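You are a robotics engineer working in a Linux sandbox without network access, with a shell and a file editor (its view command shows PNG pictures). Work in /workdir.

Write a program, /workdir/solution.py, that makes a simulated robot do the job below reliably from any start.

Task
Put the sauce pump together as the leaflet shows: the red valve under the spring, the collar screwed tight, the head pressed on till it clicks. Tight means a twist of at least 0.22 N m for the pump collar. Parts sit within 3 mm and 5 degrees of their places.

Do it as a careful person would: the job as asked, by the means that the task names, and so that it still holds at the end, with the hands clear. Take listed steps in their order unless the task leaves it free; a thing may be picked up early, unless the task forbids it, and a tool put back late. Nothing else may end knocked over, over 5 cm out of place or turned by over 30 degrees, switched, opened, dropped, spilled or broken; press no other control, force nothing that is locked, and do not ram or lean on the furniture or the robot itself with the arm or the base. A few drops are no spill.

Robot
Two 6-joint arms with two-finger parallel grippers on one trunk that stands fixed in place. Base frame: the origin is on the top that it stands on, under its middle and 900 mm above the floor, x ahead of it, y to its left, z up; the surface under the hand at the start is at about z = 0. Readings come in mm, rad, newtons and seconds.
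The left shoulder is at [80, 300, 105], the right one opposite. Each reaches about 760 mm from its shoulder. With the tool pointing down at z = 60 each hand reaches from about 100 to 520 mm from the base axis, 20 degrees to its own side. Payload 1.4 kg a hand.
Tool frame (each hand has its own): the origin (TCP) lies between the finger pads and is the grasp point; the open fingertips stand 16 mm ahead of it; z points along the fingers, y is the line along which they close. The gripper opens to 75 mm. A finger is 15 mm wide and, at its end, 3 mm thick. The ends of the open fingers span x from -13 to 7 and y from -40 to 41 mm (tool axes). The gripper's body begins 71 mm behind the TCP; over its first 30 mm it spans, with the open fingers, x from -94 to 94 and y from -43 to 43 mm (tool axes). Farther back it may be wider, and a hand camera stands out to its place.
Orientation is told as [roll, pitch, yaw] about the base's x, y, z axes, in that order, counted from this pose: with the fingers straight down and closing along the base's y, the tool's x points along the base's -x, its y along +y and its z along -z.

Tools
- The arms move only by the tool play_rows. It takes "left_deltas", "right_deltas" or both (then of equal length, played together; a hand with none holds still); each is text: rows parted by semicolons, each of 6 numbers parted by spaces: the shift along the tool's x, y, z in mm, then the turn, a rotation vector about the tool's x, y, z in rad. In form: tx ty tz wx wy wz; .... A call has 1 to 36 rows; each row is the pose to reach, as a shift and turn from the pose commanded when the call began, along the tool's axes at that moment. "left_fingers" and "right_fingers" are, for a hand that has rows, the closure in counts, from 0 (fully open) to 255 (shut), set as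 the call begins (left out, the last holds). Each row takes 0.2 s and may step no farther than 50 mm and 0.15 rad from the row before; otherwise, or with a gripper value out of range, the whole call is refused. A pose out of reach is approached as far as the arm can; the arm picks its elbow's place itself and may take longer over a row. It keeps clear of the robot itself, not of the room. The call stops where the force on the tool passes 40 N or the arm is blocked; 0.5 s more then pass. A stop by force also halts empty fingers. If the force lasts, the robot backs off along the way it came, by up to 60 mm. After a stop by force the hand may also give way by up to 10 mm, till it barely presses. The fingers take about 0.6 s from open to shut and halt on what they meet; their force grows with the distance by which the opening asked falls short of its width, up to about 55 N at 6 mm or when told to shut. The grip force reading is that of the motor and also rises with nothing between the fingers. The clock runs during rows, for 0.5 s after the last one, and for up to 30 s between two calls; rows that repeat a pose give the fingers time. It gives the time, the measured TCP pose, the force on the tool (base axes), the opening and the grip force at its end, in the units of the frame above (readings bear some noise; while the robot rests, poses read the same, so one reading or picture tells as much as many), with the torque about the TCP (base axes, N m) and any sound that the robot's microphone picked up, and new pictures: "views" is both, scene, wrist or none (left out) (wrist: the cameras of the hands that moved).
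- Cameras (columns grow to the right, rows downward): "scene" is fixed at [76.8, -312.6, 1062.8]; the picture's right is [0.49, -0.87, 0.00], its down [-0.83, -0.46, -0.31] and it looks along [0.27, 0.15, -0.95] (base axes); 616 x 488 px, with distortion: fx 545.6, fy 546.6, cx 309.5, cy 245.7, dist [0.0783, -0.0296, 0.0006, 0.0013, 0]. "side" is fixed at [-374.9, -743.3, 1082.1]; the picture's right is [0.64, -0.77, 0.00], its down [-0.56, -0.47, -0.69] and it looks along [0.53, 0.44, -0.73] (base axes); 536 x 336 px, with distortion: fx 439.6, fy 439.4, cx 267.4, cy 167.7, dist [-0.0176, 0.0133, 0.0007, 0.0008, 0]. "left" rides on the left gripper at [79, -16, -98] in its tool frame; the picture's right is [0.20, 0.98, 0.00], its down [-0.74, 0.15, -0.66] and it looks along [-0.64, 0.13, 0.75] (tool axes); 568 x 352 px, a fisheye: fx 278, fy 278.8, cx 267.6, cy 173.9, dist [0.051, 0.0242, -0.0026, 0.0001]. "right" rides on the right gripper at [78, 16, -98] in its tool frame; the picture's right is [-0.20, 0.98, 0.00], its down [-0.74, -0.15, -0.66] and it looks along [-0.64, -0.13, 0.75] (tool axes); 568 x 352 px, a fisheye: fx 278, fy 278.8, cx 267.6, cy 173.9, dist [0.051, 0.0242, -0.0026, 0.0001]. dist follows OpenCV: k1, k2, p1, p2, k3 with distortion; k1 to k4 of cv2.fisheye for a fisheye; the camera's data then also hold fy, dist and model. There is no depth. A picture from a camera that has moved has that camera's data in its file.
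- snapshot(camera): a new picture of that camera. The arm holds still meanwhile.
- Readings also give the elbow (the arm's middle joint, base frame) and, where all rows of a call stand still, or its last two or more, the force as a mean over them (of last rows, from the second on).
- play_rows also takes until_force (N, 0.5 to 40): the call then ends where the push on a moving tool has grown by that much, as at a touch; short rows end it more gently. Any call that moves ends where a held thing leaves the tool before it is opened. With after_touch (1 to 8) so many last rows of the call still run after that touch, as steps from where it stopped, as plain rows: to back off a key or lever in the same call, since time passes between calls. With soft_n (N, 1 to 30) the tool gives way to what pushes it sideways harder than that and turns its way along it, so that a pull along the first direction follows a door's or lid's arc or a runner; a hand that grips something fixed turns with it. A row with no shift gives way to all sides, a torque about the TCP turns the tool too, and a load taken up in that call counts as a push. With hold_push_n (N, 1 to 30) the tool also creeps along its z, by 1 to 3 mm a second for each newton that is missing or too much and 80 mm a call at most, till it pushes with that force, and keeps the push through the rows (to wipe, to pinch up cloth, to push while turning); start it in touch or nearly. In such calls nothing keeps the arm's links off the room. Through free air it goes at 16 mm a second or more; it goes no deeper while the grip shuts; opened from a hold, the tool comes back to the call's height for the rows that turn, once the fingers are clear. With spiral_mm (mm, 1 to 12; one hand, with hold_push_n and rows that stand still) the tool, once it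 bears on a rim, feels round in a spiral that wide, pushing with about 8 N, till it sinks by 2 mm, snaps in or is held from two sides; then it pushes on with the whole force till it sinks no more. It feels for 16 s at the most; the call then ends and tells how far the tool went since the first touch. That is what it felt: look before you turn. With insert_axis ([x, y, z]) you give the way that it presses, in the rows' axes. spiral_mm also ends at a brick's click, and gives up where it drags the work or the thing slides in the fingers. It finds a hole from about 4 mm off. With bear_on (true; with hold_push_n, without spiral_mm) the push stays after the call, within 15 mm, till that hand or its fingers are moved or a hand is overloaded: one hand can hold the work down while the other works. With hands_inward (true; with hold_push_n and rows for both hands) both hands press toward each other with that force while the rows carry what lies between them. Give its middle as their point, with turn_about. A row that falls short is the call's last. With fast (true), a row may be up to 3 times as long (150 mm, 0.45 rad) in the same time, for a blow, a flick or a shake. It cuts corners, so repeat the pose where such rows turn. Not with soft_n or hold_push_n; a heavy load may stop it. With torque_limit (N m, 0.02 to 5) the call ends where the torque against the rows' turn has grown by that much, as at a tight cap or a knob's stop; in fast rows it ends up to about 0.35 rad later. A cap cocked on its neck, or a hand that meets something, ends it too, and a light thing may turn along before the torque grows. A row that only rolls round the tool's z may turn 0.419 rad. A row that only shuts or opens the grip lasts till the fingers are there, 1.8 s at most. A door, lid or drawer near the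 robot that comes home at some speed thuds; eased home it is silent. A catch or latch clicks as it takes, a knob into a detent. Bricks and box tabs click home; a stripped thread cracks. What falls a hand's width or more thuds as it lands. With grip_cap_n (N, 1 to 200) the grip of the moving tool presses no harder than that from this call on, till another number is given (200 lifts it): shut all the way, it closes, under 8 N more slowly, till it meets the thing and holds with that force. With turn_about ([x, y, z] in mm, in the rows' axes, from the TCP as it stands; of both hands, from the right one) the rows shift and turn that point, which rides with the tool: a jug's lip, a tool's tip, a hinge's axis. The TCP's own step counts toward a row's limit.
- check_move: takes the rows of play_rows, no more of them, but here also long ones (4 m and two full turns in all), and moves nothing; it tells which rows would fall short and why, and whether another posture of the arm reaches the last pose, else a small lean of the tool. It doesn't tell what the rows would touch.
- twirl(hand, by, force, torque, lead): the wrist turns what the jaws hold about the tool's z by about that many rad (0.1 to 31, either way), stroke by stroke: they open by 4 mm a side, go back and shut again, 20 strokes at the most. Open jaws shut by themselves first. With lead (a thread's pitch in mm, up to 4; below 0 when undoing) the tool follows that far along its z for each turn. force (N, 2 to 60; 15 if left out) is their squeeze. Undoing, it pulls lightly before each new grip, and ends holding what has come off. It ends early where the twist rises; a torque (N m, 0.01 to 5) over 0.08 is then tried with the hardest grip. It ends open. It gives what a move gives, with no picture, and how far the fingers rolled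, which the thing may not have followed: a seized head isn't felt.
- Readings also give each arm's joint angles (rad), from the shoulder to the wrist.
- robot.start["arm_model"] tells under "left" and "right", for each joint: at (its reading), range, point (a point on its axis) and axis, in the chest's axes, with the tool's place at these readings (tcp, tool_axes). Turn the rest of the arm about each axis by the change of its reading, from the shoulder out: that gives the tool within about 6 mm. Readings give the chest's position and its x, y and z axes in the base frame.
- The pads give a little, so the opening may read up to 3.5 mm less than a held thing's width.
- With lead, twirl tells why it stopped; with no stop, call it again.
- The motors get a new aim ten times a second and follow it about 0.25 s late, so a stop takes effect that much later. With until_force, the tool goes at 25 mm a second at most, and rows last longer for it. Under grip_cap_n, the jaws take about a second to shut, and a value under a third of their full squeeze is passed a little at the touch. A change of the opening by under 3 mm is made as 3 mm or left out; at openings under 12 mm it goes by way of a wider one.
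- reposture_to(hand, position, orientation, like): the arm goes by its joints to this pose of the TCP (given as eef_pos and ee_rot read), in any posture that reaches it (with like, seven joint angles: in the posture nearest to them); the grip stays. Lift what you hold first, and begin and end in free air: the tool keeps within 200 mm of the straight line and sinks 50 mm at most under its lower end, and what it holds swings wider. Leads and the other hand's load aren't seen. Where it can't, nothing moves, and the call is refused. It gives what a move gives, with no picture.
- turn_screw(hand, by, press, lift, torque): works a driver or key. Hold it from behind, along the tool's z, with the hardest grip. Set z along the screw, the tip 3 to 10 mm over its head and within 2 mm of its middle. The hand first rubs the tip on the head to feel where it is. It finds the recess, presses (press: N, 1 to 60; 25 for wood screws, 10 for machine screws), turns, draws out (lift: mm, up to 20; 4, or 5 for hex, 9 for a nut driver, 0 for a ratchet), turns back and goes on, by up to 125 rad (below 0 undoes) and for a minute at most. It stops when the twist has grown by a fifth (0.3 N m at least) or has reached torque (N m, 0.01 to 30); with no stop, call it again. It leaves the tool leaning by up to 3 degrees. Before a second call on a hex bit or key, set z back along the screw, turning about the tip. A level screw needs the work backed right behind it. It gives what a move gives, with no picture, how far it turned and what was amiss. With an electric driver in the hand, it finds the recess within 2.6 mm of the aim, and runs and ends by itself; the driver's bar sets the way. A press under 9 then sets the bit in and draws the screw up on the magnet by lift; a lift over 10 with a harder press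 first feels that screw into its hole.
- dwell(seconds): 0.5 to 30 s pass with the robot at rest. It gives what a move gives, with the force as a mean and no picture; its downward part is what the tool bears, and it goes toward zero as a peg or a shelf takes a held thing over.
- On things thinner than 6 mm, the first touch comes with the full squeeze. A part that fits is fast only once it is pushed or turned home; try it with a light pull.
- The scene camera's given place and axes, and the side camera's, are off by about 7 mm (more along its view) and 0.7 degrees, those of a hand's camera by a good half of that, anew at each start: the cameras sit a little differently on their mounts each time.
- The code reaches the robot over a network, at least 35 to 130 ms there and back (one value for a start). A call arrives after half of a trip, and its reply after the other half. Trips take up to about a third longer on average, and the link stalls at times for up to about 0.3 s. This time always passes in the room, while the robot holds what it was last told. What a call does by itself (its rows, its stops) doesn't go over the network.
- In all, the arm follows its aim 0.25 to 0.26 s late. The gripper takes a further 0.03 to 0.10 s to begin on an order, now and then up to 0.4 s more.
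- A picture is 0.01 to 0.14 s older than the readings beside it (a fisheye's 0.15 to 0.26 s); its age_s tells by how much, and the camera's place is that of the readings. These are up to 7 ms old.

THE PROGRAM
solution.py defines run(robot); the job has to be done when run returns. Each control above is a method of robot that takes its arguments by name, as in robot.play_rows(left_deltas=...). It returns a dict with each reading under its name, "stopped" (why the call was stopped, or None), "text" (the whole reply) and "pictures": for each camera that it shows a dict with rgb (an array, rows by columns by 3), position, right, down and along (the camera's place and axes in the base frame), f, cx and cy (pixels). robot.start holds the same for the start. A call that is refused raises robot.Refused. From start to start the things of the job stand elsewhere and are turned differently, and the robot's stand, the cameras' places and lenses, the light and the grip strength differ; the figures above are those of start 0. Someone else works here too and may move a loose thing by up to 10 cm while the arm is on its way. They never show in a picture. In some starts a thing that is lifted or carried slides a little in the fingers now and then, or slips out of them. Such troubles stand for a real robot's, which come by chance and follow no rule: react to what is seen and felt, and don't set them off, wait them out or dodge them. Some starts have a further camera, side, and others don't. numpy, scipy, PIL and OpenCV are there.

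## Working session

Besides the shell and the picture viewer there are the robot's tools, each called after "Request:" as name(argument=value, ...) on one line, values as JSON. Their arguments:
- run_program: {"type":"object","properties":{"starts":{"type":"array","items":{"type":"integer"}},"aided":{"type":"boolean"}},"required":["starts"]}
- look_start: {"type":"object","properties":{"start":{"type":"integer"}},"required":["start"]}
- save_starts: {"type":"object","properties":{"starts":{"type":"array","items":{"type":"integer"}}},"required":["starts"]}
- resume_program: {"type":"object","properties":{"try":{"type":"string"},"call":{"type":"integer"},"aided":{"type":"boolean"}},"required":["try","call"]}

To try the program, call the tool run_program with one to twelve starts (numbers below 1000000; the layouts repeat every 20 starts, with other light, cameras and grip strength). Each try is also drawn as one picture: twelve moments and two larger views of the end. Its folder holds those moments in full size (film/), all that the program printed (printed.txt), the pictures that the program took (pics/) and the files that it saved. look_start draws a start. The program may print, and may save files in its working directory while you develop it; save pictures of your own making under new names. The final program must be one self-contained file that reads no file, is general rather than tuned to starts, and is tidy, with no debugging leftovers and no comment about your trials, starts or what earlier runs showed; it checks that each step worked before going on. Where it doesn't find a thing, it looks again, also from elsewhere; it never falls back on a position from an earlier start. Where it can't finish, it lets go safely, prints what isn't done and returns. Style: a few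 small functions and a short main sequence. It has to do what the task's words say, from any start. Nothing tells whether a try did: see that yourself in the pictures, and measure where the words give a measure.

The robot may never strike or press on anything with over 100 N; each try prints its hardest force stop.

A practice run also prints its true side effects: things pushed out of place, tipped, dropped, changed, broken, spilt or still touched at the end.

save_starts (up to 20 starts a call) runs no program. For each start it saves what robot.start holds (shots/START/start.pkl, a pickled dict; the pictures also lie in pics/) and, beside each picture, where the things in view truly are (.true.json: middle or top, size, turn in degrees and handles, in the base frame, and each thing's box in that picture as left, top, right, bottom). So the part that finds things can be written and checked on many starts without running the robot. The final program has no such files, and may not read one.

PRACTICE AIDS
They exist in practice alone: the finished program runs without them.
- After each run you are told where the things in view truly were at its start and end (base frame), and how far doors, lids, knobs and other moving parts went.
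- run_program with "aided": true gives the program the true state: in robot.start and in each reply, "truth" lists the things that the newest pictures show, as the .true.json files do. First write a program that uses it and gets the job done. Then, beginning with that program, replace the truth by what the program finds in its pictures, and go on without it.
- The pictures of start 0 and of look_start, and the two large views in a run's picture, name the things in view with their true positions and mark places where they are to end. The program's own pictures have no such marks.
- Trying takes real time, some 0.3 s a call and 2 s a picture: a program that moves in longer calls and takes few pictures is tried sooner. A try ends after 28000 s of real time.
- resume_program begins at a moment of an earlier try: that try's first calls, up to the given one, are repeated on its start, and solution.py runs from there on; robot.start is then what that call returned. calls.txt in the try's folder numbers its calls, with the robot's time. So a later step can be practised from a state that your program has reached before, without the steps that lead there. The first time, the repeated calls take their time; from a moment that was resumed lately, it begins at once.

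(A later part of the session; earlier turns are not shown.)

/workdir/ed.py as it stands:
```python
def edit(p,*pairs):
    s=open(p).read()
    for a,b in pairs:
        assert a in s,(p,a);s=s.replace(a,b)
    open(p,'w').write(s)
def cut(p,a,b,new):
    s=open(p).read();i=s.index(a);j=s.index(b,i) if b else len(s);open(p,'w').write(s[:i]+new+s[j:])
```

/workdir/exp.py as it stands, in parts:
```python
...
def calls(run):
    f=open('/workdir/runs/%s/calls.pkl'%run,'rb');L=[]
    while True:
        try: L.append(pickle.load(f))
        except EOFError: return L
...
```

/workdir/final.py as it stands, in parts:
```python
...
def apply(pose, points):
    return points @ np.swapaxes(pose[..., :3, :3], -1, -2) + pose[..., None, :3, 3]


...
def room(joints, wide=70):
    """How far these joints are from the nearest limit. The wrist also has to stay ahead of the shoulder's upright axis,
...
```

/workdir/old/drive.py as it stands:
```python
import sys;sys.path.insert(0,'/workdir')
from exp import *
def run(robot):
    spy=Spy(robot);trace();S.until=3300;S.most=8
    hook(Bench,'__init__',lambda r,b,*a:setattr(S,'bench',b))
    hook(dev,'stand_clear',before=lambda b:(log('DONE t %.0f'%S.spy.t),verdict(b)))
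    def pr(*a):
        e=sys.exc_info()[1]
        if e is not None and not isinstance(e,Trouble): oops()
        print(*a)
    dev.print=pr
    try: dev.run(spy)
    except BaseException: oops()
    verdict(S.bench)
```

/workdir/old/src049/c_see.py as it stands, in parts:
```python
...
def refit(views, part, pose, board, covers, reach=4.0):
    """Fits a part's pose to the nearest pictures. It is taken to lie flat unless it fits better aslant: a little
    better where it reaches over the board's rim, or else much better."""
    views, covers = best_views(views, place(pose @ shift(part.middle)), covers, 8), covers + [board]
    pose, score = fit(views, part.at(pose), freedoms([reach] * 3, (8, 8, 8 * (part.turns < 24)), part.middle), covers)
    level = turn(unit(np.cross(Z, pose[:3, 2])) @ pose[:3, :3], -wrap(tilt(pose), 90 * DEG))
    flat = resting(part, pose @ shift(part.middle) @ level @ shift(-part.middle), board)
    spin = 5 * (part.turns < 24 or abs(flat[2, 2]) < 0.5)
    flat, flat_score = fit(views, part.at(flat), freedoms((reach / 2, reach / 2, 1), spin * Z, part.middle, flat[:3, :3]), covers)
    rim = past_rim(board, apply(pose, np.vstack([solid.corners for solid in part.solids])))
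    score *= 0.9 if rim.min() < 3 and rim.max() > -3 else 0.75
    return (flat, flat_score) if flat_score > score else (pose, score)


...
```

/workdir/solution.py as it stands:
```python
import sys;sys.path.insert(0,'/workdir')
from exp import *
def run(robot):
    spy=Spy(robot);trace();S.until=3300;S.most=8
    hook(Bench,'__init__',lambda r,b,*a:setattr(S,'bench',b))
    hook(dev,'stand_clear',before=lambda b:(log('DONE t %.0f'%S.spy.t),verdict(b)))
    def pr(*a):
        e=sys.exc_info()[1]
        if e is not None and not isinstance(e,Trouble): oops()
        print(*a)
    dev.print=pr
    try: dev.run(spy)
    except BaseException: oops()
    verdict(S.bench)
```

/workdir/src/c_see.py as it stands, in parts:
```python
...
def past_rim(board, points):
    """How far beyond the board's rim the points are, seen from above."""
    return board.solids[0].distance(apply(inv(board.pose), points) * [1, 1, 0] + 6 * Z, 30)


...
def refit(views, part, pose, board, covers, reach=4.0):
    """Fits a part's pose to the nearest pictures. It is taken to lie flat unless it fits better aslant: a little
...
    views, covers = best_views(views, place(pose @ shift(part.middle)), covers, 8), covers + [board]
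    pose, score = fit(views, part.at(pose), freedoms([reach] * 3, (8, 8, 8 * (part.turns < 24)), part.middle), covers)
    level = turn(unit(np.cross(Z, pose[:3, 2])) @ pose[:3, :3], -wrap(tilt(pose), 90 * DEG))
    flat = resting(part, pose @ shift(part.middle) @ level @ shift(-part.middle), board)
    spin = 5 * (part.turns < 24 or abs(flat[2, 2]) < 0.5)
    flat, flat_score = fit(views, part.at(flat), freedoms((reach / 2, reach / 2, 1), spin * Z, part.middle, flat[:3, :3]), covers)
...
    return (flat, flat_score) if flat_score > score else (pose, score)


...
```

```bash
cd /workdir && cat > p1.py <<'EOF'
from ed import *
edit('src/c_see.py',('''    better where it reaches over the board's rim, or else much better."""''','''    better where it can hang over the board's rim, or else much better."""'''),
('''    rim = past_rim(board, apply(pose, np.vstack([solid.corners for solid in part.solids])))
    score *= 0.9 if rim.min() < 3 and rim.max() > -3 else 0.75''','''    middle, *corners = past_rim(board, apply(pose, np.vstack([part.middle, *(solid.corners for solid in part.solids)])))
    score *= 0.9 if min(corners) < 3 and (middle > -5.9 or max(corners) > -3 and part.name != "crock") else 0.75'''))
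EOF
python p1.py && cp old/drive.py solution.py && python build.py && rm -rf old/src052 && cp -r src old/src052; df -h /workdir | tail -1
```

```text
unused ['_', '__init__', 'run']
undefined []
twice set()
2126 lines; longest 146 14
/dev/vda        252G   16G   66G  20% /
```

Request:
run_program(starts=[241,244,245,246,247,249,251,257,332,352], aided=true)

```text
start 241: the program ran to its end; ended at 2017 s after 1208 calls; force stops 2, the hardest at 48 N; side effects: none; picture: runs/052_start241/film.png
truly, at the start (base frame, mm): sauce crock middle [310.0, -70.0, 62.0], turned -90.0 degrees; crock lid middle [277.0, 113.0, 25.0], turned -86.0 degrees; pump barrel middle [453.0, 190.0, 60.0], turned 104.0 degrees; foot valve middle [323.0, 203.0, 20.0], turned 2.0 degrees; return spring middle [409.0, -47.0, 35.0], turned 174.0 degrees; pump plunger middle [410.0, -195.0, 60.0], turned -90.0 degrees; portion ring middle [213.0, -163.0, 18.0], turned 48.0 degrees; portion ring middle [327.0, -393.0, 12.0], turned -178.0 degrees; pump collar middle [295.0, -227.0, 25.0], turned 14.0 degrees; pump head middle [445.0, -368.0, 24.0], turned 44.0 degrees; roasted bean jar middle [410.0, 300.0, 50.0], turned -90.0 degrees; cup of grounds middle [370.0, 430.0, 33.0], turned -90.0 degrees; print key middle [593.0, -210.0, 79.0], slid to -0.0 (shut 0.0, open 3.0); probe thermometer middle [249.0, 393.0, 9.0], turned -100.0 degrees; sauce pump leaflet middle [603.0, 157.0, 133.0], turned -87.0 degrees; pump drying board middle [335.0, -70.0, 14.0], turned -90.0 degrees
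truly, at the end (base frame, mm): sauce crock middle [313.0, -70.0, 62.0], turned -90.0 degrees; crock lid middle [314.0, -70.0, 119.0], turned -90.0 degrees; pump barrel middle [314.0, -70.0, 94.0], turned 31.0 degrees; foot valve middle [314.0, -70.0, 60.0], turned -81.0 degrees; return spring middle [315.0, -70.0, 91.0], turned -110.0 degrees; pump plunger middle [314.0, -70.0, 161.0], turned -123.0 degrees; portion ring middle [314.0, -70.0, 152.0], turned 92.0 degrees; portion ring middle [314.0, -70.0, 164.0], turned -103.0 degrees; pump collar middle [314.0, -70.0, 133.0], turned -40.0 degrees; pump head middle [289.0, -70.0, 211.0], turned -90.0 degrees; teal t-shirt middle [98.0, 684.0, 32.0], its own corners (two of the hem, then the upper outer ends) [[19.0, 679.0, 1.0], [91.0, 689.0, 1.0], [148.0, 586.0, 1.0], [43.0, 761.0, 1.0]], the middle of its top edge [182.0, 662.0, 5.0], 20% lying open; bench brush middle [250.0, 620.0, 7.0], turned -82.0 degrees; sample pouch middle [320.0, -580.0, 6.0]; probe thermometer middle [249.0, 393.0, 9.0], turned -100.0 degrees; sample pouch middle [320.0, -695.0, 6.0]; cup of grounds middle [370.0, 430.0, 33.0], turned -90.0 degrees
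truly, parts that move: print key slides from 0 (shut) to 3 (open) mm: -0 at the start, -0 to -0 on the way, -0 at the end; label printer cover turns from 0 (shut) to 95 (open) degrees: -0 at the start, -0 to -0 on the way, -0 at the end; sealer jaw turns from -24 (shut) to 0 (open) degrees: -24 at the start, -24 to -24 on the way, -24 at the end; grinder crank turns from 0 (shut) to 360 (open) degrees: -0 at the start, -0 to -0 on the way, -0 at the end; sealer timer dial turns from 0 (shut) to 100 (open) degrees: 0 at the start, 0 to 0 on the way, 0 at the end
Looking again, as the lid does not go in.
The lid is in its place.
The barrel is in its place.
The valve is in its place.
The spring is in its place.
The plunger is in its place.
The collar is in its place.
The first ring is in its place.
The second ring is in its place.
The head is in its place.
The pump is together.

start 244: the program ran to its end; ended at 227 s after 72 calls; force stops 0; side effects: none; picture: runs/052_start244/film.png
truly, at the start (base frame, mm): sauce crock middle [274.0, -208.0, 62.0], turned -117.0 degrees; crock lid middle [236.0, 59.0, 25.0], turned 16.0 degrees; pump barrel middle [499.0, 118.0, 33.0], turned -104.0 degrees; foot valve middle [345.0, -25.0, 20.0], turned 112.0 degrees; return spring middle [432.0, -296.0, 35.0], turned 152.0 degrees; pump plunger middle [405.0, -256.0, 60.0], turned -89.0 degrees; portion ring middle [394.0, -433.0, 18.0], turned 128.0 degrees; portion ring middle [418.0, -217.0, 18.0], turned -79.0 degrees; pump collar middle [424.0, -71.0, 25.0], turned 60.0 degrees; pump head middle [283.0, -368.0, 24.0], turned -173.0 degrees; roasted bean jar middle [410.0, 250.0, 50.0], turned -90.0 degrees; cup of grounds middle [370.0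, 380.0, 33.0], turned -90.0 degrees; print key middle [593.0, -260.0, 79.0], slid to -0.0 (shut 0.0, open 3.0); probe thermometer middle [249.0, 343.0, 9.0], turned -100.0 degrees; pump drying board middle [328.0, -132.0, 14.0], turned -89.0 degrees; label printer middle [610.0, -220.0, 51.0], turned -90.0 degrees
truly, at the end (base frame, mm): sauce crock middle [274.0, -208.0, 62.0], turned -117.0 degrees; crock lid middle [236.0, 59.0, 25.0], turned 16.0 degrees; pump barrel middle [499.0, 118.0, 33.0], turned -104.0 degrees; foot valve middle [345.0, -25.0, 20.0], turned 112.0 degrees; return spring middle [432.0, -296.0, 35.0], turned 152.0 degrees; pump plunger middle [405.0, -256.0, 60.0], turned -89.0 degrees; portion ring middle [394.0, -433.0, 18.0], turned 128.0 degrees; portion ring middle [418.0, -217.0, 18.0], turned -79.0 degrees; pump collar middle [424.0, -71.0, 25.0], turned 60.0 degrees; pump head middle [283.0, -368.0, 24.0], turned -173.0 degrees; sauce pump leaflet middle [628.0, 138.0, 133.0], turned -95.0 degrees; roasted bean jar middle [410.0, 250.0, 50.0], turned -90.0 degrees; cup of grounds middle [370.0, 380.0, 33.0], turned -90.0 degrees; pump drying board middle [328.0, -132.0, 14.0], turned -89.0 degrees; sample pouch middle [320.0, -630.0, 6.0]; probe thermometer middle [249.0, 343.0, 9.0], turned -100.0 degrees
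truly, parts that move: print key slides from 0 (shut) to 3 (open) mm: -0 at the start, -0 to -0 on the way, -0 at the end; label printer cover turns from 0 (shut) to 95 (open) degrees: -0 at the start, -0 to -0 on the way, -0 at the end; sealer jaw turns from -24 (shut) to 0 (open) degrees: -24 at the start, -24 to -24 on the way, -24 at the end; grinder crank turns from 0 (shut) to 360 (open) degrees: -0 at the start, -0 to -0 on the way, -0 at the end
Stopping, as the left arm has no free way. Not done: lid, barrel, valve, spring, plunger, collar, first ring, second ring, head.
The hands may not be clear, as the left arm has no free way.

start 245: the program ran to its end; ended at 1832 s after 1009 calls; force stops 0; side effects: none; picture: runs/052_start245/film.png
truly, at the start (base frame, mm): sauce crock middle [351.0, -259.0, 62.0], turned 98.0 degrees; crock lid middle [260.0, -6.0, 25.0], turned 177.0 degrees; pump barrel middle [421.0, 13.0, 60.0], turned 70.0 degrees; foot valve middle [404.0, -157.0, 20.0], turned 112.0 degrees; return spring middle [387.0, -417.0, 35.0], turned 109.0 degrees; pump plunger middle [406.0, -350.0, 60.0], turned -92.0 degrees; portion ring middle [202.0, -389.0, 18.0], turned -78.0 degrees; portion ring middle [407.0, -522.0, 18.0], turned 159.0 degrees; pump collar middle [229.0, -332.0, 25.0], turned -103.0 degrees; pump head middle [469.0, -348.0, 22.0], turned -24.0 degrees; roasted bean jar middle [410.0, 150.0, 50.0], turned -90.0 degrees; cup of grounds middle [370.0, 280.0, 33.0], turned -90.0 degrees; probe thermometer middle [249.0, 243.0, 9.0], turned -100.0 degrees; sample pouch middle [320.0, -730.0, 6.0]; grinder crank middle [570.0, 451.0, 159.0], turned to -0.0 degrees (shut 0.0, open 360.0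); bench brush middle [250.0, 470.0, 7.0], turned -82.0 degrees
truly, at the end (base frame, mm): sauce crock middle [355.0, -258.0, 62.0], turned 98.0 degrees; crock lid middle [355.0, -258.0, 119.0], turned -172.0 degrees; pump barrel middle [356.0, -258.0, 94.0], turned 61.0 degrees; foot valve middle [356.0, -258.0, 60.0], turned -169.0 degrees; return spring middle [356.0, -259.0, 91.0], turned 71.0 degrees; pump plunger middle [355.0, -258.0, 161.0], turned -132.0 degrees; portion ring middle [356.0, -258.0, 152.0], turned -99.0 degrees; portion ring middle [356.0, -258.0, 164.0], turned 138.0 degrees; pump collar middle [355.0, -258.0, 133.0], turned -33.0 degrees; pump head middle [358.0, -282.0, 213.0], turned 8.0 degrees; teal t-shirt middle [98.0, 534.0, 32.0], its own corners (two of the hem, then the upper outer ends) [[19.0, 529.0, 1.0], [91.0, 539.0, 1.0], [148.0, 436.0, 1.0], [43.0, 611.0, 1.0]], the middle of its top edge [182.0, 512.0, 5.0], 20% lying open; bench brush middle [250.0, 470.0, 7.0], turned -82.0 degrees; probe thermometer middle [249.0, 243.0, 9.0], turned -100.0 degrees; sample pouch middle [320.0, -730.0, 6.0]; new lot bean jar middle [420.0, 530.0, 50.0], turned -90.0 degrees
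truly, parts that move: grinder crank turns from 0 (shut) to 360 (open) degrees: -0 at the start, -0 to -0 on the way, -0 at the end; print key slides from 0 (shut) to 3 (open) mm: -0 at the start, -0 to -0 on the way, -0 at the end; label printer cover turns from 0 (shut) to 95 (open) degrees: -0 at the start, -0 to -0 on the way, -0 at the end; sealer jaw turns from -24 (shut) to 0 (open) degrees: -24 at the start, -24 to -24 on the way, -24 at the end
Looking again, as the lid is not where it was.
The lid is in its place.
Looking again, as the barrel slipped out of the fingers.
The barrel is in its place.
The valve is in its place.
The spring is in its place.
The plunger is in its place.
The collar is in its place.
The first ring is in its place.
The second ring is in its place.
The head is in its place.
The pump is together.

start 246: the program ran to its end; ended at 1791 s after 1123 calls; force stops 0; side effects: none; picture: runs/052_start246/film.png
truly, at the start (base frame, mm): sauce crock middle [395.0, -165.0, 62.0], turned 13.0 degrees; crock lid middle [288.0, -9.0, 25.0], turned 91.0 degrees; pump barrel middle [386.0, -1.0, 60.0], turned -67.0 degrees; foot valve middle [451.0, -43.0, 20.0], turned 90.0 degrees; return spring middle [243.0, -307.0, 35.0], turned 166.0 degrees; pump plunger middle [410.0, -295.0, 60.0], turned -90.0 degrees; portion ring middle [457.0, -352.0, 18.0], turned -88.0 degrees; portion ring middle [235.0, -369.0, 18.0], turned 18.0 degrees; pump collar middle [300.0, -355.0, 25.0], turned 33.0 degrees; pump head middle [305.0, -457.0, 24.0], turned 10.0 degrees; cup of grounds middle [370.0, 330.0, 33.0], turned -90.0 degrees; roasted bean jar middle [410.0, 200.0, 50.0], turned -90.0 degrees; pump drying board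 middle [335.0, -170.0, 14.0], turned -90.0 degrees; probe thermometer middle [249.0, 293.0, 9.0], turned -100.0 degrees; print key middle [593.0, -310.0, 79.0], slid to -0.0 (shut 0.0, open 3.0); label printer middle [610.0, -270.0, 51.0], turned -90.0 degrees
truly, at the end (base frame, mm): sauce crock middle [400.0, -163.0, 62.0], turned 13.0 degrees; crock lid middle [400.0, -163.0, 119.0], turned 103.0 degrees; pump barrel middle [401.0, -163.0, 94.0], turned -103.0 degrees; foot valve middle [401.0, -163.0, 61.0], turned 133.0 degrees; return spring middle [400.0, -163.0, 92.0], turned -100.0 degrees; pump plunger middle [400.0, -163.0, 163.0], turned -122.0 degrees; portion ring middle [400.0, -164.0, 164.0], turned -121.0 degrees; portion ring middle [400.0, -164.0, 152.0], turned 1.0 degrees; pump collar middle [400.0, -163.0, 133.0], turned 3.0 degrees; pump head middle [406.0, -187.0, 214.0], turned 14.0 degrees; teal t-shirt middle [98.0, 584.0, 32.0], its own corners (two of the hem, then the upper outer ends) [[19.0, 579.0, 1.0], [91.0, 589.0, 1.0], [148.0, 486.0, 1.0], [43.0, 661.0, 1.0]], the middle of its top edge [182.0, 562.0, 5.0], 20% lying open; bench brush middle [250.0, 520.0, 7.0], turned -82.0 degrees; sample pouch middle [320.0, -680.0, 6.0]; probe thermometer middle [249.0, 293.0, 9.0], turned -100.0 degrees; new lot bean jar middle [420.0, 580.0, 50.0], turned -90.0 degrees; sample pouch middle [320.0, -795.0, 6.0]
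truly, parts that move: print key slides from 0 (shut) to 3 (open) mm: -0 at the start, -0 to -0 on the way, -0 at the end; label printer cover turns from 0 (shut) to 95 (open) degrees: -0 at the start, -0 to -0 on the way, -0 at the end; grinder crank turns from 0 (shut) to 360 (open) degrees: -0 at the start, -0 to -0 on the way, -0 at the end; sealer jaw turns from -24 (shut) to 0 (open) degrees: -24 at the start, -24 to -24 on the way, -24 at the end
The lid is in its place.
The barrel is in its place.
The valve is in its place.
The spring is in its place.
The plunger is in its place.
The collar is in its place.
The first ring is in its place.
The second ring is in its place.
The head is in its place.
The pump is together.

start 247: the program ran to its end; ended at 1789 s after 970 calls; force stops 0; side effects: none; picture: runs/052_start247/film.png
truly, at the start (base frame, mm): sauce crock middle [323.0, 20.0, 62.0], turned -90.0 degrees; crock lid middle [251.0, 263.0, 25.0], turned 145.0 degrees; pump barrel middle [463.0, 196.0, 60.0], turned -16.0 degrees; foot valve middle [334.0, 129.0, 20.0], turned -157.0 degrees; return spring middle [473.0, -107.0, 35.0], turned -180.0 degrees; pump plunger middle [423.0, -105.0, 60.0], turned -90.0 degrees; portion ring middle [426.0, 66.0, 18.0], turned 39.0 degrees; portion ring middle [336.0, -233.0, 18.0], turned 171.0 degrees; pump collar middle [209.0, -90.0, 22.0], turned 98.0 degrees; pump head middle [254.0, -199.0, 24.0], turned -95.0 degrees; roasted bean jar middle [410.0, 400.0, 50.0], turned -90.0 degrees; sauce pump leaflet middle [610.0, 231.0, 133.0], turned -90.0 degrees; sample pouch middle [320.0, -480.0, 6.0]; cup of grounds middle [370.0, 530.0, 33.0], turned -90.0 degrees; sealer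 jaw middle [640.0, -401.0, 160.0], turned to -24.0 degrees (shut -24.0, open 0.0); print key middle [593.0, -110.0, 79.0], slid to -0.0 (shut 0.0, open 3.0)
truly, at the end (base frame, mm): sauce crock middle [325.0, 20.0, 62.0], turned -90.0 degrees; crock lid middle [324.0, 21.0, 119.0], turned 180.0 degrees; pump barrel middle [325.0, 20.0, 94.0], turned -15.0 degrees; foot valve middle [325.0, 20.0, 60.0], turned -127.0 degrees; return spring middle [325.0, 21.0, 91.0], turned 134.0 degrees; pump plunger middle [324.0, 21.0, 161.0], turned -137.0 degrees; portion ring middle [324.0, 20.0, 152.0], turned 69.0 degrees; portion ring middle [324.0, 20.0, 164.0], turned 124.0 degrees; pump collar middle [324.0, 21.0, 133.0], turned -3.0 degrees; pump head middle [301.0, 21.0, 213.0], turned -90.0 degrees; probe thermometer middle [249.0, 493.0, 9.0], turned -100.0 degrees; teal t-shirt middle [98.0, 784.0, 32.0], its own corners (two of the hem, then the upper outer ends) [[19.0, 779.0, 1.0], [91.0, 789.0, 1.0], [148.0, 686.0, 1.0], [43.0, 861.0, 1.0]], the middle of its top edge [182.0, 762.0, 5.0], 20% lying open; bench brush middle [250.0, 720.0, 7.0], turned -82.0 degrees; sample pouch middle [320.0, -595.0, 6.0]; cup of grounds middle [370.0, 530.0, 33.0], turned -90.0 degrees; sample pouch middle [320.0, -480.0, 6.0]
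truly, parts that move: sealer jaw turns from -24 (shut) to 0 (open) degrees: -24 at the start, -24 to -24 on the way, -24 at the end; print key slides from 0 (shut) to 3 (open) mm: -0 at the start, -0 to -0 on the way, -0 at the end; sealer timer dial turns from 0 (shut) to 100 (open) degrees: 0 at the start, 0 to 0 on the way, 0 at the end; label printer cover turns from 0 (shut) to 95 (open) degrees: -0 at the start, -0 to -0 on the way, -0 at the end; grinder crank turns from 0 (shut) to 360 (open) degrees: -0 at the start, -0 to -0 on the way, -0 at the end
The lid is in its place.
Looking again, as the barrel slipped out of the fingers.
The barrel is in its place.
The valve is in its place.
The spring is in its place.
The plunger is in its place.
The collar is in its place.
The first ring is in its place.
The second ring is in its place.
The head is in its place.
The pump is together.

start 249: the program ran to its end; ended at 2307 s after 1190 calls; force stops 0; side effects: none; picture: runs/052_start249/film.png
truly, at the start (base frame, mm): sauce crock middle [279.0, -126.0, 62.0], turned 98.0 degrees; crock lid middle [210.0, 187.0, 25.0], turned 94.0 degrees; pump barrel middle [500.0, 1.0, 44.0], turned -59.0 degrees; foot valve middle [459.0, 87.0, 20.0], turned 144.0 degrees; return spring middle [428.0, -90.0, 35.0], turned 1.0 degrees; pump plunger middle [410.0, -190.0, 60.0], turned -90.0 degrees; portion ring middle [394.0, -237.0, 18.0], turned 63.0 degrees; portion ring middle [483.0, -261.0, 12.0], turned 87.0 degrees; pump collar middle [456.0, -342.0, 25.0], turned 58.0 degrees; pump head middle [218.0, -276.0, 24.0], turned -146.0 degrees; roasted bean jar middle [410.0, 300.0, 50.0], turned -90.0 degrees; cup of grounds middle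 [370.0, 430.0, 33.0], turned -90.0 degrees; print key middle [593.0, -210.0, 79.0], slid to -0.0 (shut 0.0, open 3.0); probe thermometer middle [249.0, 393.0, 9.0], turned -100.0 degrees; sauce pump leaflet middle [615.0, 162.0, 133.0], turned -93.0 degrees; pump drying board middle [335.0, -66.0, 14.0], turned -90.0 degrees
truly, at the end (base frame, mm): sauce crock middle [281.0, -126.0, 62.0], turned 98.0 degrees; crock lid middle [282.0, -127.0, 119.0], turned 8.0 degrees; pump barrel middle [282.0, -127.0, 94.0], turned -37.0 degrees; foot valve middle [282.0, -127.0, 60.0], turned 103.0 degrees; portion ring middle [282.0, -127.0, 152.0], turned -6.0 degrees; portion ring middle [282.0, -127.0, 164.0], turned 80.0 degrees; pump collar middle [282.0, -127.0, 133.0], turned 106.0 degrees; pump head middle [305.0, -124.0, 213.0], turned 99.0 degrees; teal t-shirt middle [97.0, 685.0, 31.0], its own corners (two of the hem, then the upper outer ends) [[19.0, 679.0, 1.0], [91.0, 689.0, 1.0], [148.0, 586.0, 1.0], [43.0, 761.0, 1.0]], the middle of its top edge [182.0, 662.0, 5.0], 20% lying open; bench brush middle [250.0, 620.0, 7.0], turned -82.0 degrees; probe thermometer middle [249.0, 393.0, 9.0], turned -100.0 degrees; sample pouch middle [320.0, -580.0, 6.0]; sample pouch middle [320.0, -695.0, 6.0]; cup of grounds middle [370.0, 430.0, 33.0], turned -90.0 degrees; new lot bean jar middle [420.0, 680.0, 50.0], turned -90.0 degrees
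truly, parts that move: print key slides from 0 (shut) to 3 (open) mm: -0 at the start, -0 to -0 on the way, -0 at the end; label printer cover turns from 0 (shut) to 95 (open) degrees: -0 at the start, -0 to -0 on the way, -0 at the end; sealer jaw turns from -24 (shut) to 0 (open) degrees: -24 at the start, -24 to -24 on the way, -24 at the end; grinder crank turns from 0 (shut) to 360 (open) degrees: -0 at the start, -0 to -0 on the way, -0 at the end; sealer timer dial turns from 0 (shut) to 100 (open) degrees: 0 at the start, 0 to 0 on the way, 0 at the end
The lid is in its place.
Looking again, as the barrel slipped out of the fingers.
The barrel is in its place.
Looking again, as the fingers did not close on the part as they should.
The valve is in its place.
The spring is in its place.
The plunger is in its place.
The collar is in its place.
The first ring is in its place.
The second ring is in its place.
Looking again, as the head slipped out of the fingers.
The head is in its place.
The pump is together.

start 251: the program ran to its end; ended at 1593 s after 917 calls; force stops 0; side effects: none; picture: runs/052_start251/film.png
truly, at the start (base frame, mm): sauce crock middle [346.0, -62.0, 62.0], turned 120.0 degrees; crock lid middle [243.0, 191.0, 25.0], turned 27.0 degrees; pump barrel middle [460.0, -163.0, 60.0], turned 46.0 degrees; foot valve middle [452.0, 209.0, 20.0], turned -154.0 degrees; return spring middle [361.0, -428.0, 9.0], turned -4.0 degrees; pump plunger middle [410.0, -195.0, 60.0], turned -90.0 degrees; portion ring middle [287.0, -257.0, 18.0], turned 53.0 degrees; portion ring middle [293.0, -334.0, 18.0], turned -134.0 degrees; pump collar middle [277.0, -175.0, 25.0], turned 89.0 degrees; pump head middle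 [197.0, -284.0, 24.0], turned -74.0 degrees; roasted bean jar middle [410.0, 301.0, 50.0], turned -89.0 degrees; cup of grounds middle [370.0, 430.0, 33.0], turned -90.0 degrees; print key middle [593.0, -210.0, 79.0], slid to -0.0 (shut 0.0, open 3.0); probe thermometer middle [249.0, 393.0, 9.0], turned -100.0 degrees; sauce pump leaflet middle [626.0, 185.0, 133.0], turned -83.0 degrees; pump drying board middle [335.0, -70.0, 14.0], turned -90.0 degrees
truly, at the end (base frame, mm): sauce crock middle [348.0, -62.0, 62.0], turned 120.0 degrees; crock lid middle [349.0, -61.0, 119.0], turned -60.0 degrees; pump barrel middle [349.0, -61.0, 94.0], turned 68.0 degrees; portion ring middle [349.0, -61.0, 164.0], turned -30.0 degrees; pump collar middle [349.0, -61.0, 133.0], turned 30.0 degrees; pump head middle [369.0, -49.0, 214.0], turned 122.0 degrees; teal t-shirt middle [98.0, 684.0, 32.0], its own corners (two of the hem, then the upper outer ends) [[19.0, 679.0, 1.0], [91.0, 689.0, 1.0], [148.0, 586.0, 1.0], [43.0, 761.0, 1.0]], the middle of its top edge [182.0, 662.0, 5.0], 20% lying open; bench brush middle [250.0, 620.0, 7.0], turned -82.0 degrees; probe thermometer middle [249.0, 393.0, 9.0], turned -100.0 degrees; sample pouch middle [320.0, -580.0, 6.0]; sample pouch middle [320.0, -695.0, 6.0]; cup of grounds middle [370.0, 430.0, 33.0], turned -90.0 degrees; new lot bean jar middle [420.0, 680.0, 50.0], turned -90.0 degrees
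truly, parts that move: print key slides from 0 (shut) to 3 (open) mm: -0 at the start, -0 to -0 on the way, -0 at the end; label printer cover turns from 0 (shut) to 95 (open) degrees: -0 at the start, -0 to -0 on the way, -0 at the end; sealer jaw turns from -24 (shut) to 0 (open) degrees: -24 at the start, -24 to -24 on the way, -24 at the end; grinder crank turns from 0 (shut) to 360 (open) degrees: -0 at the start, -0 to -0 on the way, -0 at the end
The lid is in its place.
The barrel is in its place.
The valve is in its place.
The spring is in its place.
The plunger is in its place.
The collar is in its place.
The first ring is in its place.
The second ring is in its place.
The head is in its place.
The pump is together.

start 257: the program ran to its end; ended at 1534 s after 887 calls; force stops 0; side effects: none; picture: runs/052_start257/film.png
truly, at the start (base frame, mm): sauce crock middle [241.0, 35.0, 62.0], turned -68.0 degrees; crock lid middle [198.0, 260.0, 24.0], turned 80.0 degrees; pump barrel middle [455.0, 163.0, 60.0], turned 38.0 degrees; foot valve middle [491.0, 87.0, 8.0], turned -34.0 degrees; return spring middle [240.0, -64.0, 35.0], turned -144.0 degrees; pump plunger middle [410.0, -95.0, 60.0], turned -90.0 degrees; portion ring middle [422.0, 47.0, 18.0], turned 178.0 degrees; portion ring middle [355.0, -34.0, 18.0], turned -73.0 degrees; pump collar middle [258.0, -156.0, 25.0], turned -178.0 degrees; pump head middle [346.0, -251.0, 24.0], turned 74.0 degrees; roasted bean jar middle [410.0, 400.0, 50.0], turned -90.0 degrees; sauce pump leaflet middle [608.0, 290.0, 133.0], turned -90.0 degrees; sample pouch middle [320.0, -480.0, 6.0]; cup of grounds middle [370.0, 530.0, 33.0], turned -90.0 degrees; sealer jaw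 middle [640.0, -401.0, 160.0], turned to -24.0 degrees (shut -24.0, open 0.0); print key middle [593.0, -110.0, 79.0], slid to -0.0 (shut 0.0, open 3.0)
truly, at the end (base frame, mm): sauce crock middle [244.0, 36.0, 62.0], turned -69.0 degrees; crock lid middle [243.0, 35.0, 119.0], turned 111.0 degrees; pump barrel middle [243.0, 36.0, 94.0], turned -19.0 degrees; foot valve middle [243.0, 36.0, 60.0], turned -108.0 degrees; return spring middle [242.0, 36.0, 91.0], turned 142.0 degrees; pump plunger middle [243.0, 35.0, 161.0], turned -147.0 degrees; portion ring middle [243.0, 35.0, 152.0], turned 108.0 degrees; portion ring middle [243.0, 36.0, 164.0], turned -157.0 degrees; pump collar middle [243.0, 35.0, 133.0], turned 161.0 degrees; pump head middle [220.0, 26.0, 212.0], turned -68.0 degrees; teal t-shirt middle [98.0, 784.0, 32.0], its own corners (two of the hem, then the upper outer ends) [[19.0, 779.0, 1.0], [91.0, 789.0, 1.0], [148.0, 686.0, 1.0], [43.0, 861.0, 1.0]], the middle of its top edge [182.0, 762.0, 5.0], 20% lying open; probe thermometer middle [249.0, 493.0, 9.0], turned -100.0 degrees; bench brush middle [250.0, 720.0, 7.0], turned -82.0 degrees; sample pouch middle [320.0, -595.0, 6.0]; sample pouch middle [320.0, -480.0, 6.0]; cup of grounds middle [370.0, 530.0, 33.0], turned -90.0 degrees
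truly, parts that move: sealer jaw turns from -24 (shut) to 0 (open) degrees: -24 at the start, -24 to -24 on the way, -24 at the end; print key slides from 0 (shut) to 3 (open) mm: -0 at the start, -0 to -0 on the way, -0 at the end; sealer timer dial turns from 0 (shut) to 100 (open) degrees: 0 at the start, 0 to 0 on the way, 0 at the end; label printer cover turns from 0 (shut) to 95 (open) degrees: -0 at the start, -0 to -0 on the way, -0 at the end
The lid is in its place.
The barrel is in its place.
The valve is in its place.
The spring is in its place.
The plunger is in its place.
The collar is in its place.
The first ring is in its place.
The second ring is in its place.
The head is in its place.
The pump is together.

start 332: the program ran to its end; ended at 3182 s after 1380 calls; force stops 1, the hardest at 49 N; side effects: probe was pushed out of place; picture: runs/052_start332/film.png
truly, at the start (base frame, mm): sauce crock middle [191.0, -205.0, 60.0], turned 85.0 degrees; crock lid middle [275.0, 108.0, 25.0], turned -22.0 degrees; pump barrel middle [321.0, -33.0, 60.0], turned 81.0 degrees; foot valve middle [496.0, 134.0, 8.0], turned -56.0 degrees; return spring middle [500.0, -31.0, 9.0], turned -96.0 degrees; pump plunger middle [410.0, -195.0, 60.0], turned -90.0 degrees; portion ring middle [302.0, -232.0, 18.0], turned 13.0 degrees; portion ring middle [313.0, -284.0, 18.0], turned 144.0 degrees; pump collar middle [353.0, -96.0, 25.0], turned 11.0 degrees; pump head middle [444.0, -321.0, 24.0], turned 34.0 degrees; roasted bean jar middle [410.0, 300.0, 50.0], turned -90.0 degrees; cup of grounds middle [370.0, 430.0, 33.0], turned -90.0 degrees; print key middle [593.0, -210.0, 79.0], slid to -0.0 (shut 0.0, open 3.0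); probe thermometer middle [249.0, 393.0, 9.0], turned -100.0 degrees; sauce pump leaflet middle [636.0, 173.0, 133.0], turned -83.0 degrees; pump drying board middle [335.0, -70.0, 14.0], turned -90.0 degrees
truly, at the end (base frame, mm): sauce crock middle [243.0, -124.0, 62.0], turned 84.0 degrees; crock lid middle [243.0, -124.0, 119.0], turned -6.0 degrees; pump barrel middle [243.0, -124.0, 94.0], turned 29.0 degrees; foot valve middle [523.0, 58.0, 8.0], turned -57.0 degrees; return spring middle [500.0, -31.0, 9.0], turned -96.0 degrees; pump plunger middle [410.0, -195.0, 60.0], turned -90.0 degrees; portion ring middle [302.0, -232.0, 18.0], turned 13.0 degrees; portion ring middle [313.0, -284.0, 18.0], turned 144.0 degrees; pump collar middle [353.0, -96.0, 25.0], turned 11.0 degrees; pump head middle [444.0, -321.0, 24.0], turned 34.0 degrees; probe thermometer middle [319.0, 332.0, 12.0], turned -108.0 degrees; cup of grounds middle [394.0, 425.0, 33.0], turned -91.0 degrees; roasted bean jar middle [410.0, 300.0, 50.0], turned -90.0 degrees; bench brush middle [250.0, 620.0, 7.0], turned -82.0 degrees; new lot bean jar middle [420.0, 680.0, 50.0], turned -90.0 degrees; teal t-shirt middle [98.0, 684.0, 32.0], its own corners (two of the hem, then the upper outer ends) [[19.0, 679.0, 1.0], [91.0, 689.0, 1.0], [148.0, 586.0, 1.0], [43.0, 761.0, 1.0]], the middle of its top edge [182.0, 662.0, 5.0], 20% lying open
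truly, parts that move: print key slides from 0 (shut) to 3 (open) mm: -0 at the start, -0 to -0 on the way, -0 at the end; label printer cover turns from 0 (shut) to 95 (open) degrees: -0 at the start, -0 to -0 on the way, -0 at the end; sealer jaw turns from -24 (shut) to 0 (open) degrees: -24 at the start, -24 to -24 on the way, -24 at the end; grinder crank turns from 0 (shut) to 360 (open) degrees: -0 at the start, -0 to -0 on the way, -0 at the end; sealer timer dial turns from 0 (shut) to 100 (open) degrees: 0 at the start, 0 to 0 on the way, 0 at the end
The lid is in its place.
The barrel is in its place.
Looking again, as the valve is not where it was.
Looking again, as the fingers did not close on the part as they should.
Looking again, as something is in the fingers' way.
Looking again, as the fingers did not close on the part as they should.
Looking again, as the fingers did not close on the part as they should.
Looking again, as the valve is nowhere to be seen.
Looking again, as the fingers did not close on the part as they should.
Looking again, as the valve slipped out of the fingers.
Looking again, as something is in the fingers' way.
OOPS ['File "solution 12 run', 'h_main 20 run', 'g_work 447 mount', 'g_work 433 persist'] KeyboardInterrupt: too many troubles

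start 352: the program ran to its end; ended at 1753 s after 984 calls; force stops 0; side effects: none; picture: runs/052_start352/film.png
truly, at the start (base frame, mm): sauce crock middle [191.0, -205.0, 60.0], turned 85.0 degrees; crock lid middle [275.0, 108.0, 25.0], turned -22.0 degrees; pump barrel middle [321.0, -33.0, 60.0], turned 81.0 degrees; foot valve middle [496.0, 134.0, 8.0], turned -56.0 degrees; return spring middle [500.0, -31.0, 9.0], turned -96.0 degrees; pump plunger middle [410.0, -195.0, 60.0], turned -90.0 degrees; portion ring middle [302.0, -232.0, 18.0], turned 13.0 degrees; portion ring middle [313.0, -284.0, 18.0], turned 144.0 degrees; pump collar middle [353.0, -96.0, 25.0], turned 11.0 degrees; pump head middle [444.0, -321.0, 24.0], turned 34.0 degrees; roasted bean jar middle [410.0, 300.0, 50.0], turned -90.0 degrees; cup of grounds middle [370.0, 430.0, 33.0], turned -90.0 degrees; print key middle [593.0, -210.0, 79.0], slid to -0.0 (shut 0.0, open 3.0); probe thermometer middle [249.0, 393.0, 9.0], turned -100.0 degrees; sauce pump leaflet middle [636.0, 173.0, 133.0], turned -83.0 degrees; pump drying board middle [335.0, -70.0, 14.0], turned -90.0 degrees
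truly, at the end (base frame, mm): sauce crock middle [250.0, -128.0, 62.0], turned 86.0 degrees; crock lid middle [251.0, -128.0, 119.0], turned -4.0 degrees; pump barrel middle [251.0, -128.0, 94.0], turned 31.0 degrees; foot valve middle [251.0, -128.0, 60.0], turned -102.0 degrees; pump plunger middle [251.0, -129.0, 161.0], turned -140.0 degrees; pump collar middle [251.0, -128.0, 133.0], turned -31.0 degrees; pump head middle [275.0, -131.0, 213.0], turned 85.0 degrees; teal t-shirt middle [98.0, 684.0, 32.0], its own corners (two of the hem, then the upper outer ends) [[19.0, 679.0, 1.0], [91.0, 689.0, 1.0], [148.0, 586.0, 1.0], [43.0, 761.0, 1.0]], the middle of its top edge [182.0, 662.0, 5.0], 20% lying open; bench brush middle [250.0, 620.0, 7.0], turned -82.0 degrees; probe thermometer middle [249.0, 393.0, 9.0], turned -100.0 degrees; sample pouch middle [320.0, -580.0, 6.0]; sample pouch middle [320.0, -695.0, 6.0]; cup of grounds middle [370.0, 430.0, 33.0], turned -90.0 degrees; new lot bean jar middle [420.0, 680.0, 50.0], turned -90.0 degrees
truly, parts that move: print key slides from 0 (shut) to 3 (open) mm: -0 at the start, -0 to -0 on the way, -0 at the end; label printer cover turns from 0 (shut) to 95 (open) degrees: -0 at the start, -0 to -0 on the way, -0 at the end; sealer jaw turns from -24 (shut) to 0 (open) degrees: -24 at the start, -24 to -24 on the way, -24 at the end; grinder crank turns from 0 (shut) to 360 (open) degrees: -0 at the start, -0 to -0 on the way, -0 at the end; sealer timer dial turns from 0 (shut) to 100 (open) degrees: 0 at the start, 0 to 0 on the way, 0 at the end
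The lid is in its place.
The barrel is in its place.
Looking again, as the fingers did not close on the part as they should.
The valve is in its place.
The spring is in its place.
The plunger is in its place.
The collar is in its place.
The first ring is in its place.
The second ring is in its place.
The head is in its place.
The pump is together.
```

```bash
cd /workdir; cut -c1-200 runs/052_start244/log.txt | head -60; cat lg.sh
```

```text
  42 TROUBLE the left arm has no free way
  42 TROUBLE the left arm has no free way
  42 TROUBLE the left arm has no free way
  42 TROUBLE the left arm has no free way
  42 TROUBLE the left arm has no free way
  42 TROUBLE the left arm has no free way
  42 TROUBLE the left arm has no free way
  42 TROUBLE the left arm has no free way
  42 TROUBLE the left arm has no free way
  42 TROUBLE the left arm has no free way
  57   find crock [([275.0, -209.0], 0.44), ([176.0, 257.0], 0.15)]
  57 located crock [ 275. -209.   64.] t0 y153 err [ 1.1 -0.6  1.8] T t0 y-117
  57   find lid [([236.0, 59.0], 0.45)]
  57 located lid [236.  59.  28.] t0 y106 err [-0.4  0.1  3.4] T t0 y16
  57   find barrel [([462.0, 116.0], 0.33), ([208.0, -154.0], 0.11), ([449.0, -343.0], 0.09)]
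  64   TROUBLE the left arm has no free way
  64 DONE t 201
  67 END lid [-38. 267.  -0.] t0 dy43; plunger [131. -48.   0.] t0 dy28;
  67  FREE_HANDS
  69  TROUBLE the left arm has no free way
  72 END lid [-38. 267.  -0.] t0 dy43; plunger [131. -48.   0.] t0 dy28;
#!/bin/bash
# lg.sh run from to
awk -v a=$2 -v b=$3 '$1>=a && $1<=b' runs/$1*/log.txt | grep -v "${4:-find \|refit\|shares\|located\|arrive\|twist\|NOT ALL}" | sed 's/  */ /g; s/\. / /g; s/\.\]/]/g; s/\[ /[/g' | cut -c1-170
```

```bash
cd /workdir && awk '/MOUNT valve/{f=1} f' runs/052_start332/log.txt | grep -v "refit\|LID\|pump \|END" | cut -c1-190 | head -120
```

```text
 282 MOUNT valve cpu 136 t 556 mem 253
 282  BRING
 282   plan valve True left score 14.43 lean 35 h 17 end t1 [497. 135.   8.] t0 y90 err [ 0.9  0.7 -0.2] T t180 y-56
 288    TROUBLE the valve is not where it was
 288  FREE_HANDS
 290  SURVEY
 319    find crock [([242.0, -123.0], 0.28), ([490.0, 75.0], 0.13), ([508.0, 251.0], 0.13)]
 330     find valve [([524.0, 48.0], 0.16)]
 330     find valve []
 345     find valve [([524.0, 58.0], 0.21)]
 345     find valve []
 376     find valve [([524.0, 58.0], 0.23)]
 376     find valve []
 434     find valve [([252.0, 399.0], 0.21), ([253.0, 447.0], 0.14), ([269.0, 442.0], 0.11)]
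 434     find valve []
 434   located valve [253. 406.  14.] t68 y177 err [-270.2  347.9    5.7] T t180 y-57
 434  BRING
 434   plan valve True left score 14.08 lean 45 h 17 end t1 [253. 406.  14.] t68 y177 err [-270.2  347.9    5.7] T t180 y-57
 440   approach left valve 0.25 [2.8 1.9 0.6]
 444    TROUBLE the fingers did not close on the part as they should
 444  FREE_HANDS
 448  SURVEY
 476    find crock [([242.0, -123.0], 0.3), ([481.0, 98.0], 0.15), ([256.0, -408.0], 0.13)]
 487     find valve [([521.0, 58.0], 0.17)]
 487     find valve [([299.0, -128.0], 0.03), ([275.0, -180.0], 0.0)]
 497     find valve [([521.0, 58.0], 0.17)]
 497     find valve [([299.0, -129.0], 0.03), ([275.0, -180.0], 0.0)]
 497   located valve [251. 398.  11.] t69 y177 err [-272.1  340.2    2.7] T t180 y-57
 497  BRING
 497   plan valve True left score 12.15 lean 55 h 17 end t1 [251. 398.  11.] t69 y177 err [-272.1  340.2    2.7] T t180 y-57
 500   approach left valve 0.28 [ 5.1  0.4 -0.3]
 502    TROUBLE something is in the fingers' way
 502  FREE_HANDS
 506  SURVEY
 534    find crock [([243.0, -123.0], 0.29), ([294.0, 307.0], 0.09), ([451.0, 201.0], 0.07)]
 545     find valve [([525.0, 52.0], 0.16)]
 545     find valve [([293.0, -122.0], 0.03), ([273.0, -179.0], 0.0)]
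 555     find valve [([525.0, 52.0], 0.16)]
 555     find valve [([293.0, -121.0], 0.03), ([273.0, -179.0], 0.0)]
 572     find valve [([525.0, 59.0], 0.21)]
 572     find valve [([293.0, -121.0], 0.03), ([273.0, -179.0], 0.0)]
 624     find valve [([259.0, 439.0], 0.15), ([242.0, 397.0], 0.15), ([264.0, 460.0], 0.13)]
 624     find valve []
 636     find valve [([251.0, 469.0], 0.17), ([245.0, 397.0], 0.16), ([267.0, 433.0], 0.12)]
 636     find valve []
 636   located valve [259. 467.  11.] t90 y-9 err [-264.2  409.4    3.1] T t180 y-57
 636  BRING
 636   plan valve True left score 13.43 lean 55 h 17 end t1 [259. 467.  11.] t90 y-9 err [-264.2  409.4    3.1] T t180 y-57
 640   approach left valve 0.33 [ 7.3 -2.4  1.2]
 644    TROUBLE the fingers did not close on the part as they should
 644  FREE_HANDS
 648  SURVEY
 676    find crock [([245.0, -123.0], 0.28), ([498.0, 249.0], 0.12), ([287.0, 297.0], 0.09)]
 687     find valve [([523.0, 56.0], 0.21)]
 687     find valve []
 704     find valve [([524.0, 58.0], 0.22)]
 704     find valve []
 729     find valve [([524.0, 58.0], 0.21)]
 729     find valve []
 780     find valve [([262.0, 382.0], 0.21), ([277.0, 454.0], 0.2), ([273.0, 439.0], 0.18)]
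 780     find valve []
 780   located valve [255. 386.  26.] t93 y60 err [-267.7  328.2   17.8] T t180 y-57
 780  BRING
 780   plan valve True left score 10.01 lean 55 h 17 end t1 [255. 386.  26.] t93 y60 err [-267.7  328.2   17.8] T t180 y-57
 784   approach left valve 0.26 [ 0.1  1.2 -0.1]
 790    TROUBLE the fingers did not close on the part as they should
 790  FREE_HANDS
 794  SURVEY
 822    find crock [([244.0, -124.0], 0.3), ([487.0, 66.0], 0.13), ([494.0, 242.0], 0.12)]
 833     find valve [([516.0, 58.0], 0.17)]
 833     find valve []
 849     find valve [([524.0, 58.0], 0.21)]
 849     find valve []
 874     find valve [([524.0, 58.0], 0.19)]
 874     find valve []
 925     find valve [([293.0, 432.0], 0.2), ([286.0, 383.0], 0.17), ([286.0, 397.0], 0.15)]
 925     find valve []
 938     find valve [([287.0, 434.0], 0.16), ([279.0, 375.0], 0.16)]
 938     find valve []
 954     TROUBLE the valve is nowhere to be seen
 954  FREE_HANDS
 956  SURVEY
 984    find crock [([244.0, -124.0], 0.3), ([483.0, 105.0], 0.15), ([494.0, 243.0], 0.13)]
 995     find valve [([523.0, 57.0], 0.19)]
 995     find valve [([273.0, -180.0], 0.0), ([302.0, -136.0], 0.0)]
1012     find valve [([523.0, 56.0], 0.2)]
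1012     find valve [([273.0, -180.0], 0.0), ([302.0, -136.0], 0.0)]
1034     find valve [([523.0, 57.0], 0.2)]
1034     find valve []
1076     find valve [([286.0, 384.0], 0.28), ([297.0, 420.0], 0.22)]
1076     find valve []
1076   located valve [278. 387.  11.] t90 y158 err [-244.7  328.9    3.4] T t180 y-57
1076  BRING
1076   plan valve True left score 5.26 lean 55 h 17 end t1 [278. 387.  11.] t90 y158 err [-244.7  328.9    3.4] T t180 y-57
1082   approach left valve 0.22 [1.6 0.4 0.2]
1085    TROUBLE the fingers did not close on the part as they should
1085  FREE_HANDS
1089  SURVEY
1117    find crock [([243.0, -123.0], 0.29), ([519.0, 17.0], 0.15), ([339.0, 288.0], 0.12)]
1128     find valve [([521.0, 57.0], 0.18)]
1128     find valve [([288.0, -134.0], 0.03), ([271.0, -170.0], 0.03)]
1145     find valve []
1145     find valve [([288.0, -134.0], 0.03), ([271.0, -170.0], 0.03)]
1167     find valve [([525.0, 58.0], 0.21)]
1167     find valve []
1219     find valve [([290.0, 371.0], 0.16), ([313.0, 422.0], 0.16)]
1219     find valve []
1234     find valve [([292.0, 371.0], 0.22), ([310.0, 424.0], 0.16)]
1234     find valve []
1234   located valve [293. 379.  26.] t92 y3 err [-229.5  321.    18. ] T t180 y-57
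1234  BRING
1234   plan valve True left score 13.47 lean 55 h 17 end t1 [293. 379.  26.] t92 y3 err [-229.5  321.    18. ] T t180 y-57
1239   approach left valve 0.23 [-1.3  1.2 -0.1]
1242   closed 17.30 21.00
1245    HEARD ['heard: thud'] {'heard': 'thud'}
1245    STOP stopped in row 6 (left hand): the held thing left the tool; the commanded pose is now the measured one
1245   TROUBLE the valve slipped out of the fingers
1245  FREE_HANDS
1249  SURVEY
1278    find crock [([243.0, -123.0], 0.36), ([515.0, 238.0], 0.15), ([225.0, -487.0], 0.1)]
```

```bash
cd /workdir && cat > v.py <<'EOF'
from exp import *
L=calls('052_start244')
for n,name,k,r in L[30:]:
    if name=='snapshot': print(n,name,k);continue
    if name=='check_move': print(n,name,r['text'][:100]);continue
    print(n,name,list(k)[0],np.array(r['left_eef_pos']),np.array(r['left_joint angles']),room(np.array(r['left_joint angles'])).round(3) ,np.array(r['right_eef_pos']))
EOF
python v.py; ls runs/052_start244 runs/052_start244/pics | head -70 | tr '\n' ' '
```

```text
31 snapshot {'camera': 'right'}
runs/052_start244: calls.pkl calls.txt film film.png log.txt pics printed.txt solution.py  runs/052_start244/pics: 000_left.json 000_left.png 000_right.json 000_right.png 000_scene.json 000_scene.png 000_side.json 000_side.png 007_scene.json 007_scene.png 009_left.json 009_left.png 012_left.json 012_left.png 014_left.json 014_left.png 017_left.json 017_left.png 019_left.json 019_left.png 022_left.json 022_left.png 025_left.json 025_left.png 028_left.json 028_left.png 033_right.json 033_right.png 036_right.json 036_right.png 038_right.json 038_right.png 041_right.json 041_right.png 043_right.json 043_right.png 046_right.json 046_right.png 049_right.json 049_right.png 052_right.json 052_right.png 056_scene.json 056_scene.png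 060_right.json 060_right.png 063_right.json 063_right.png 067_right.json 067_right.png 070_right.json 070_right.png 084_left.json 084_left.png 085_scene.json 085_scene.png 086_left.json 086_left.png 087_right.json Traceback (most recent call last):
  File "/workdir/v.py", line 6, in <module>
    print(n,name,list(k)[0],np.array(r['left_eef_pos']),np.array(r['left_joint angles']),room(np.array(r['left_joint angles'])).round(3) ,np.array(r['right_eef_pos']))
                                                                                         ~~~~^^^^^^^^^^^^^^^^^^^^^^^^^^^^^^^^^^
  File "/workdir/src/a_core.py", line 257, in room
    limits = np.minimum(joints - LOWEST, HIGHEST - joints).min(-1)
                        ~~~~~~~^~~~~~~~
ValueError: operands could not be broadcast together with shapes (7,) (6,) 
```

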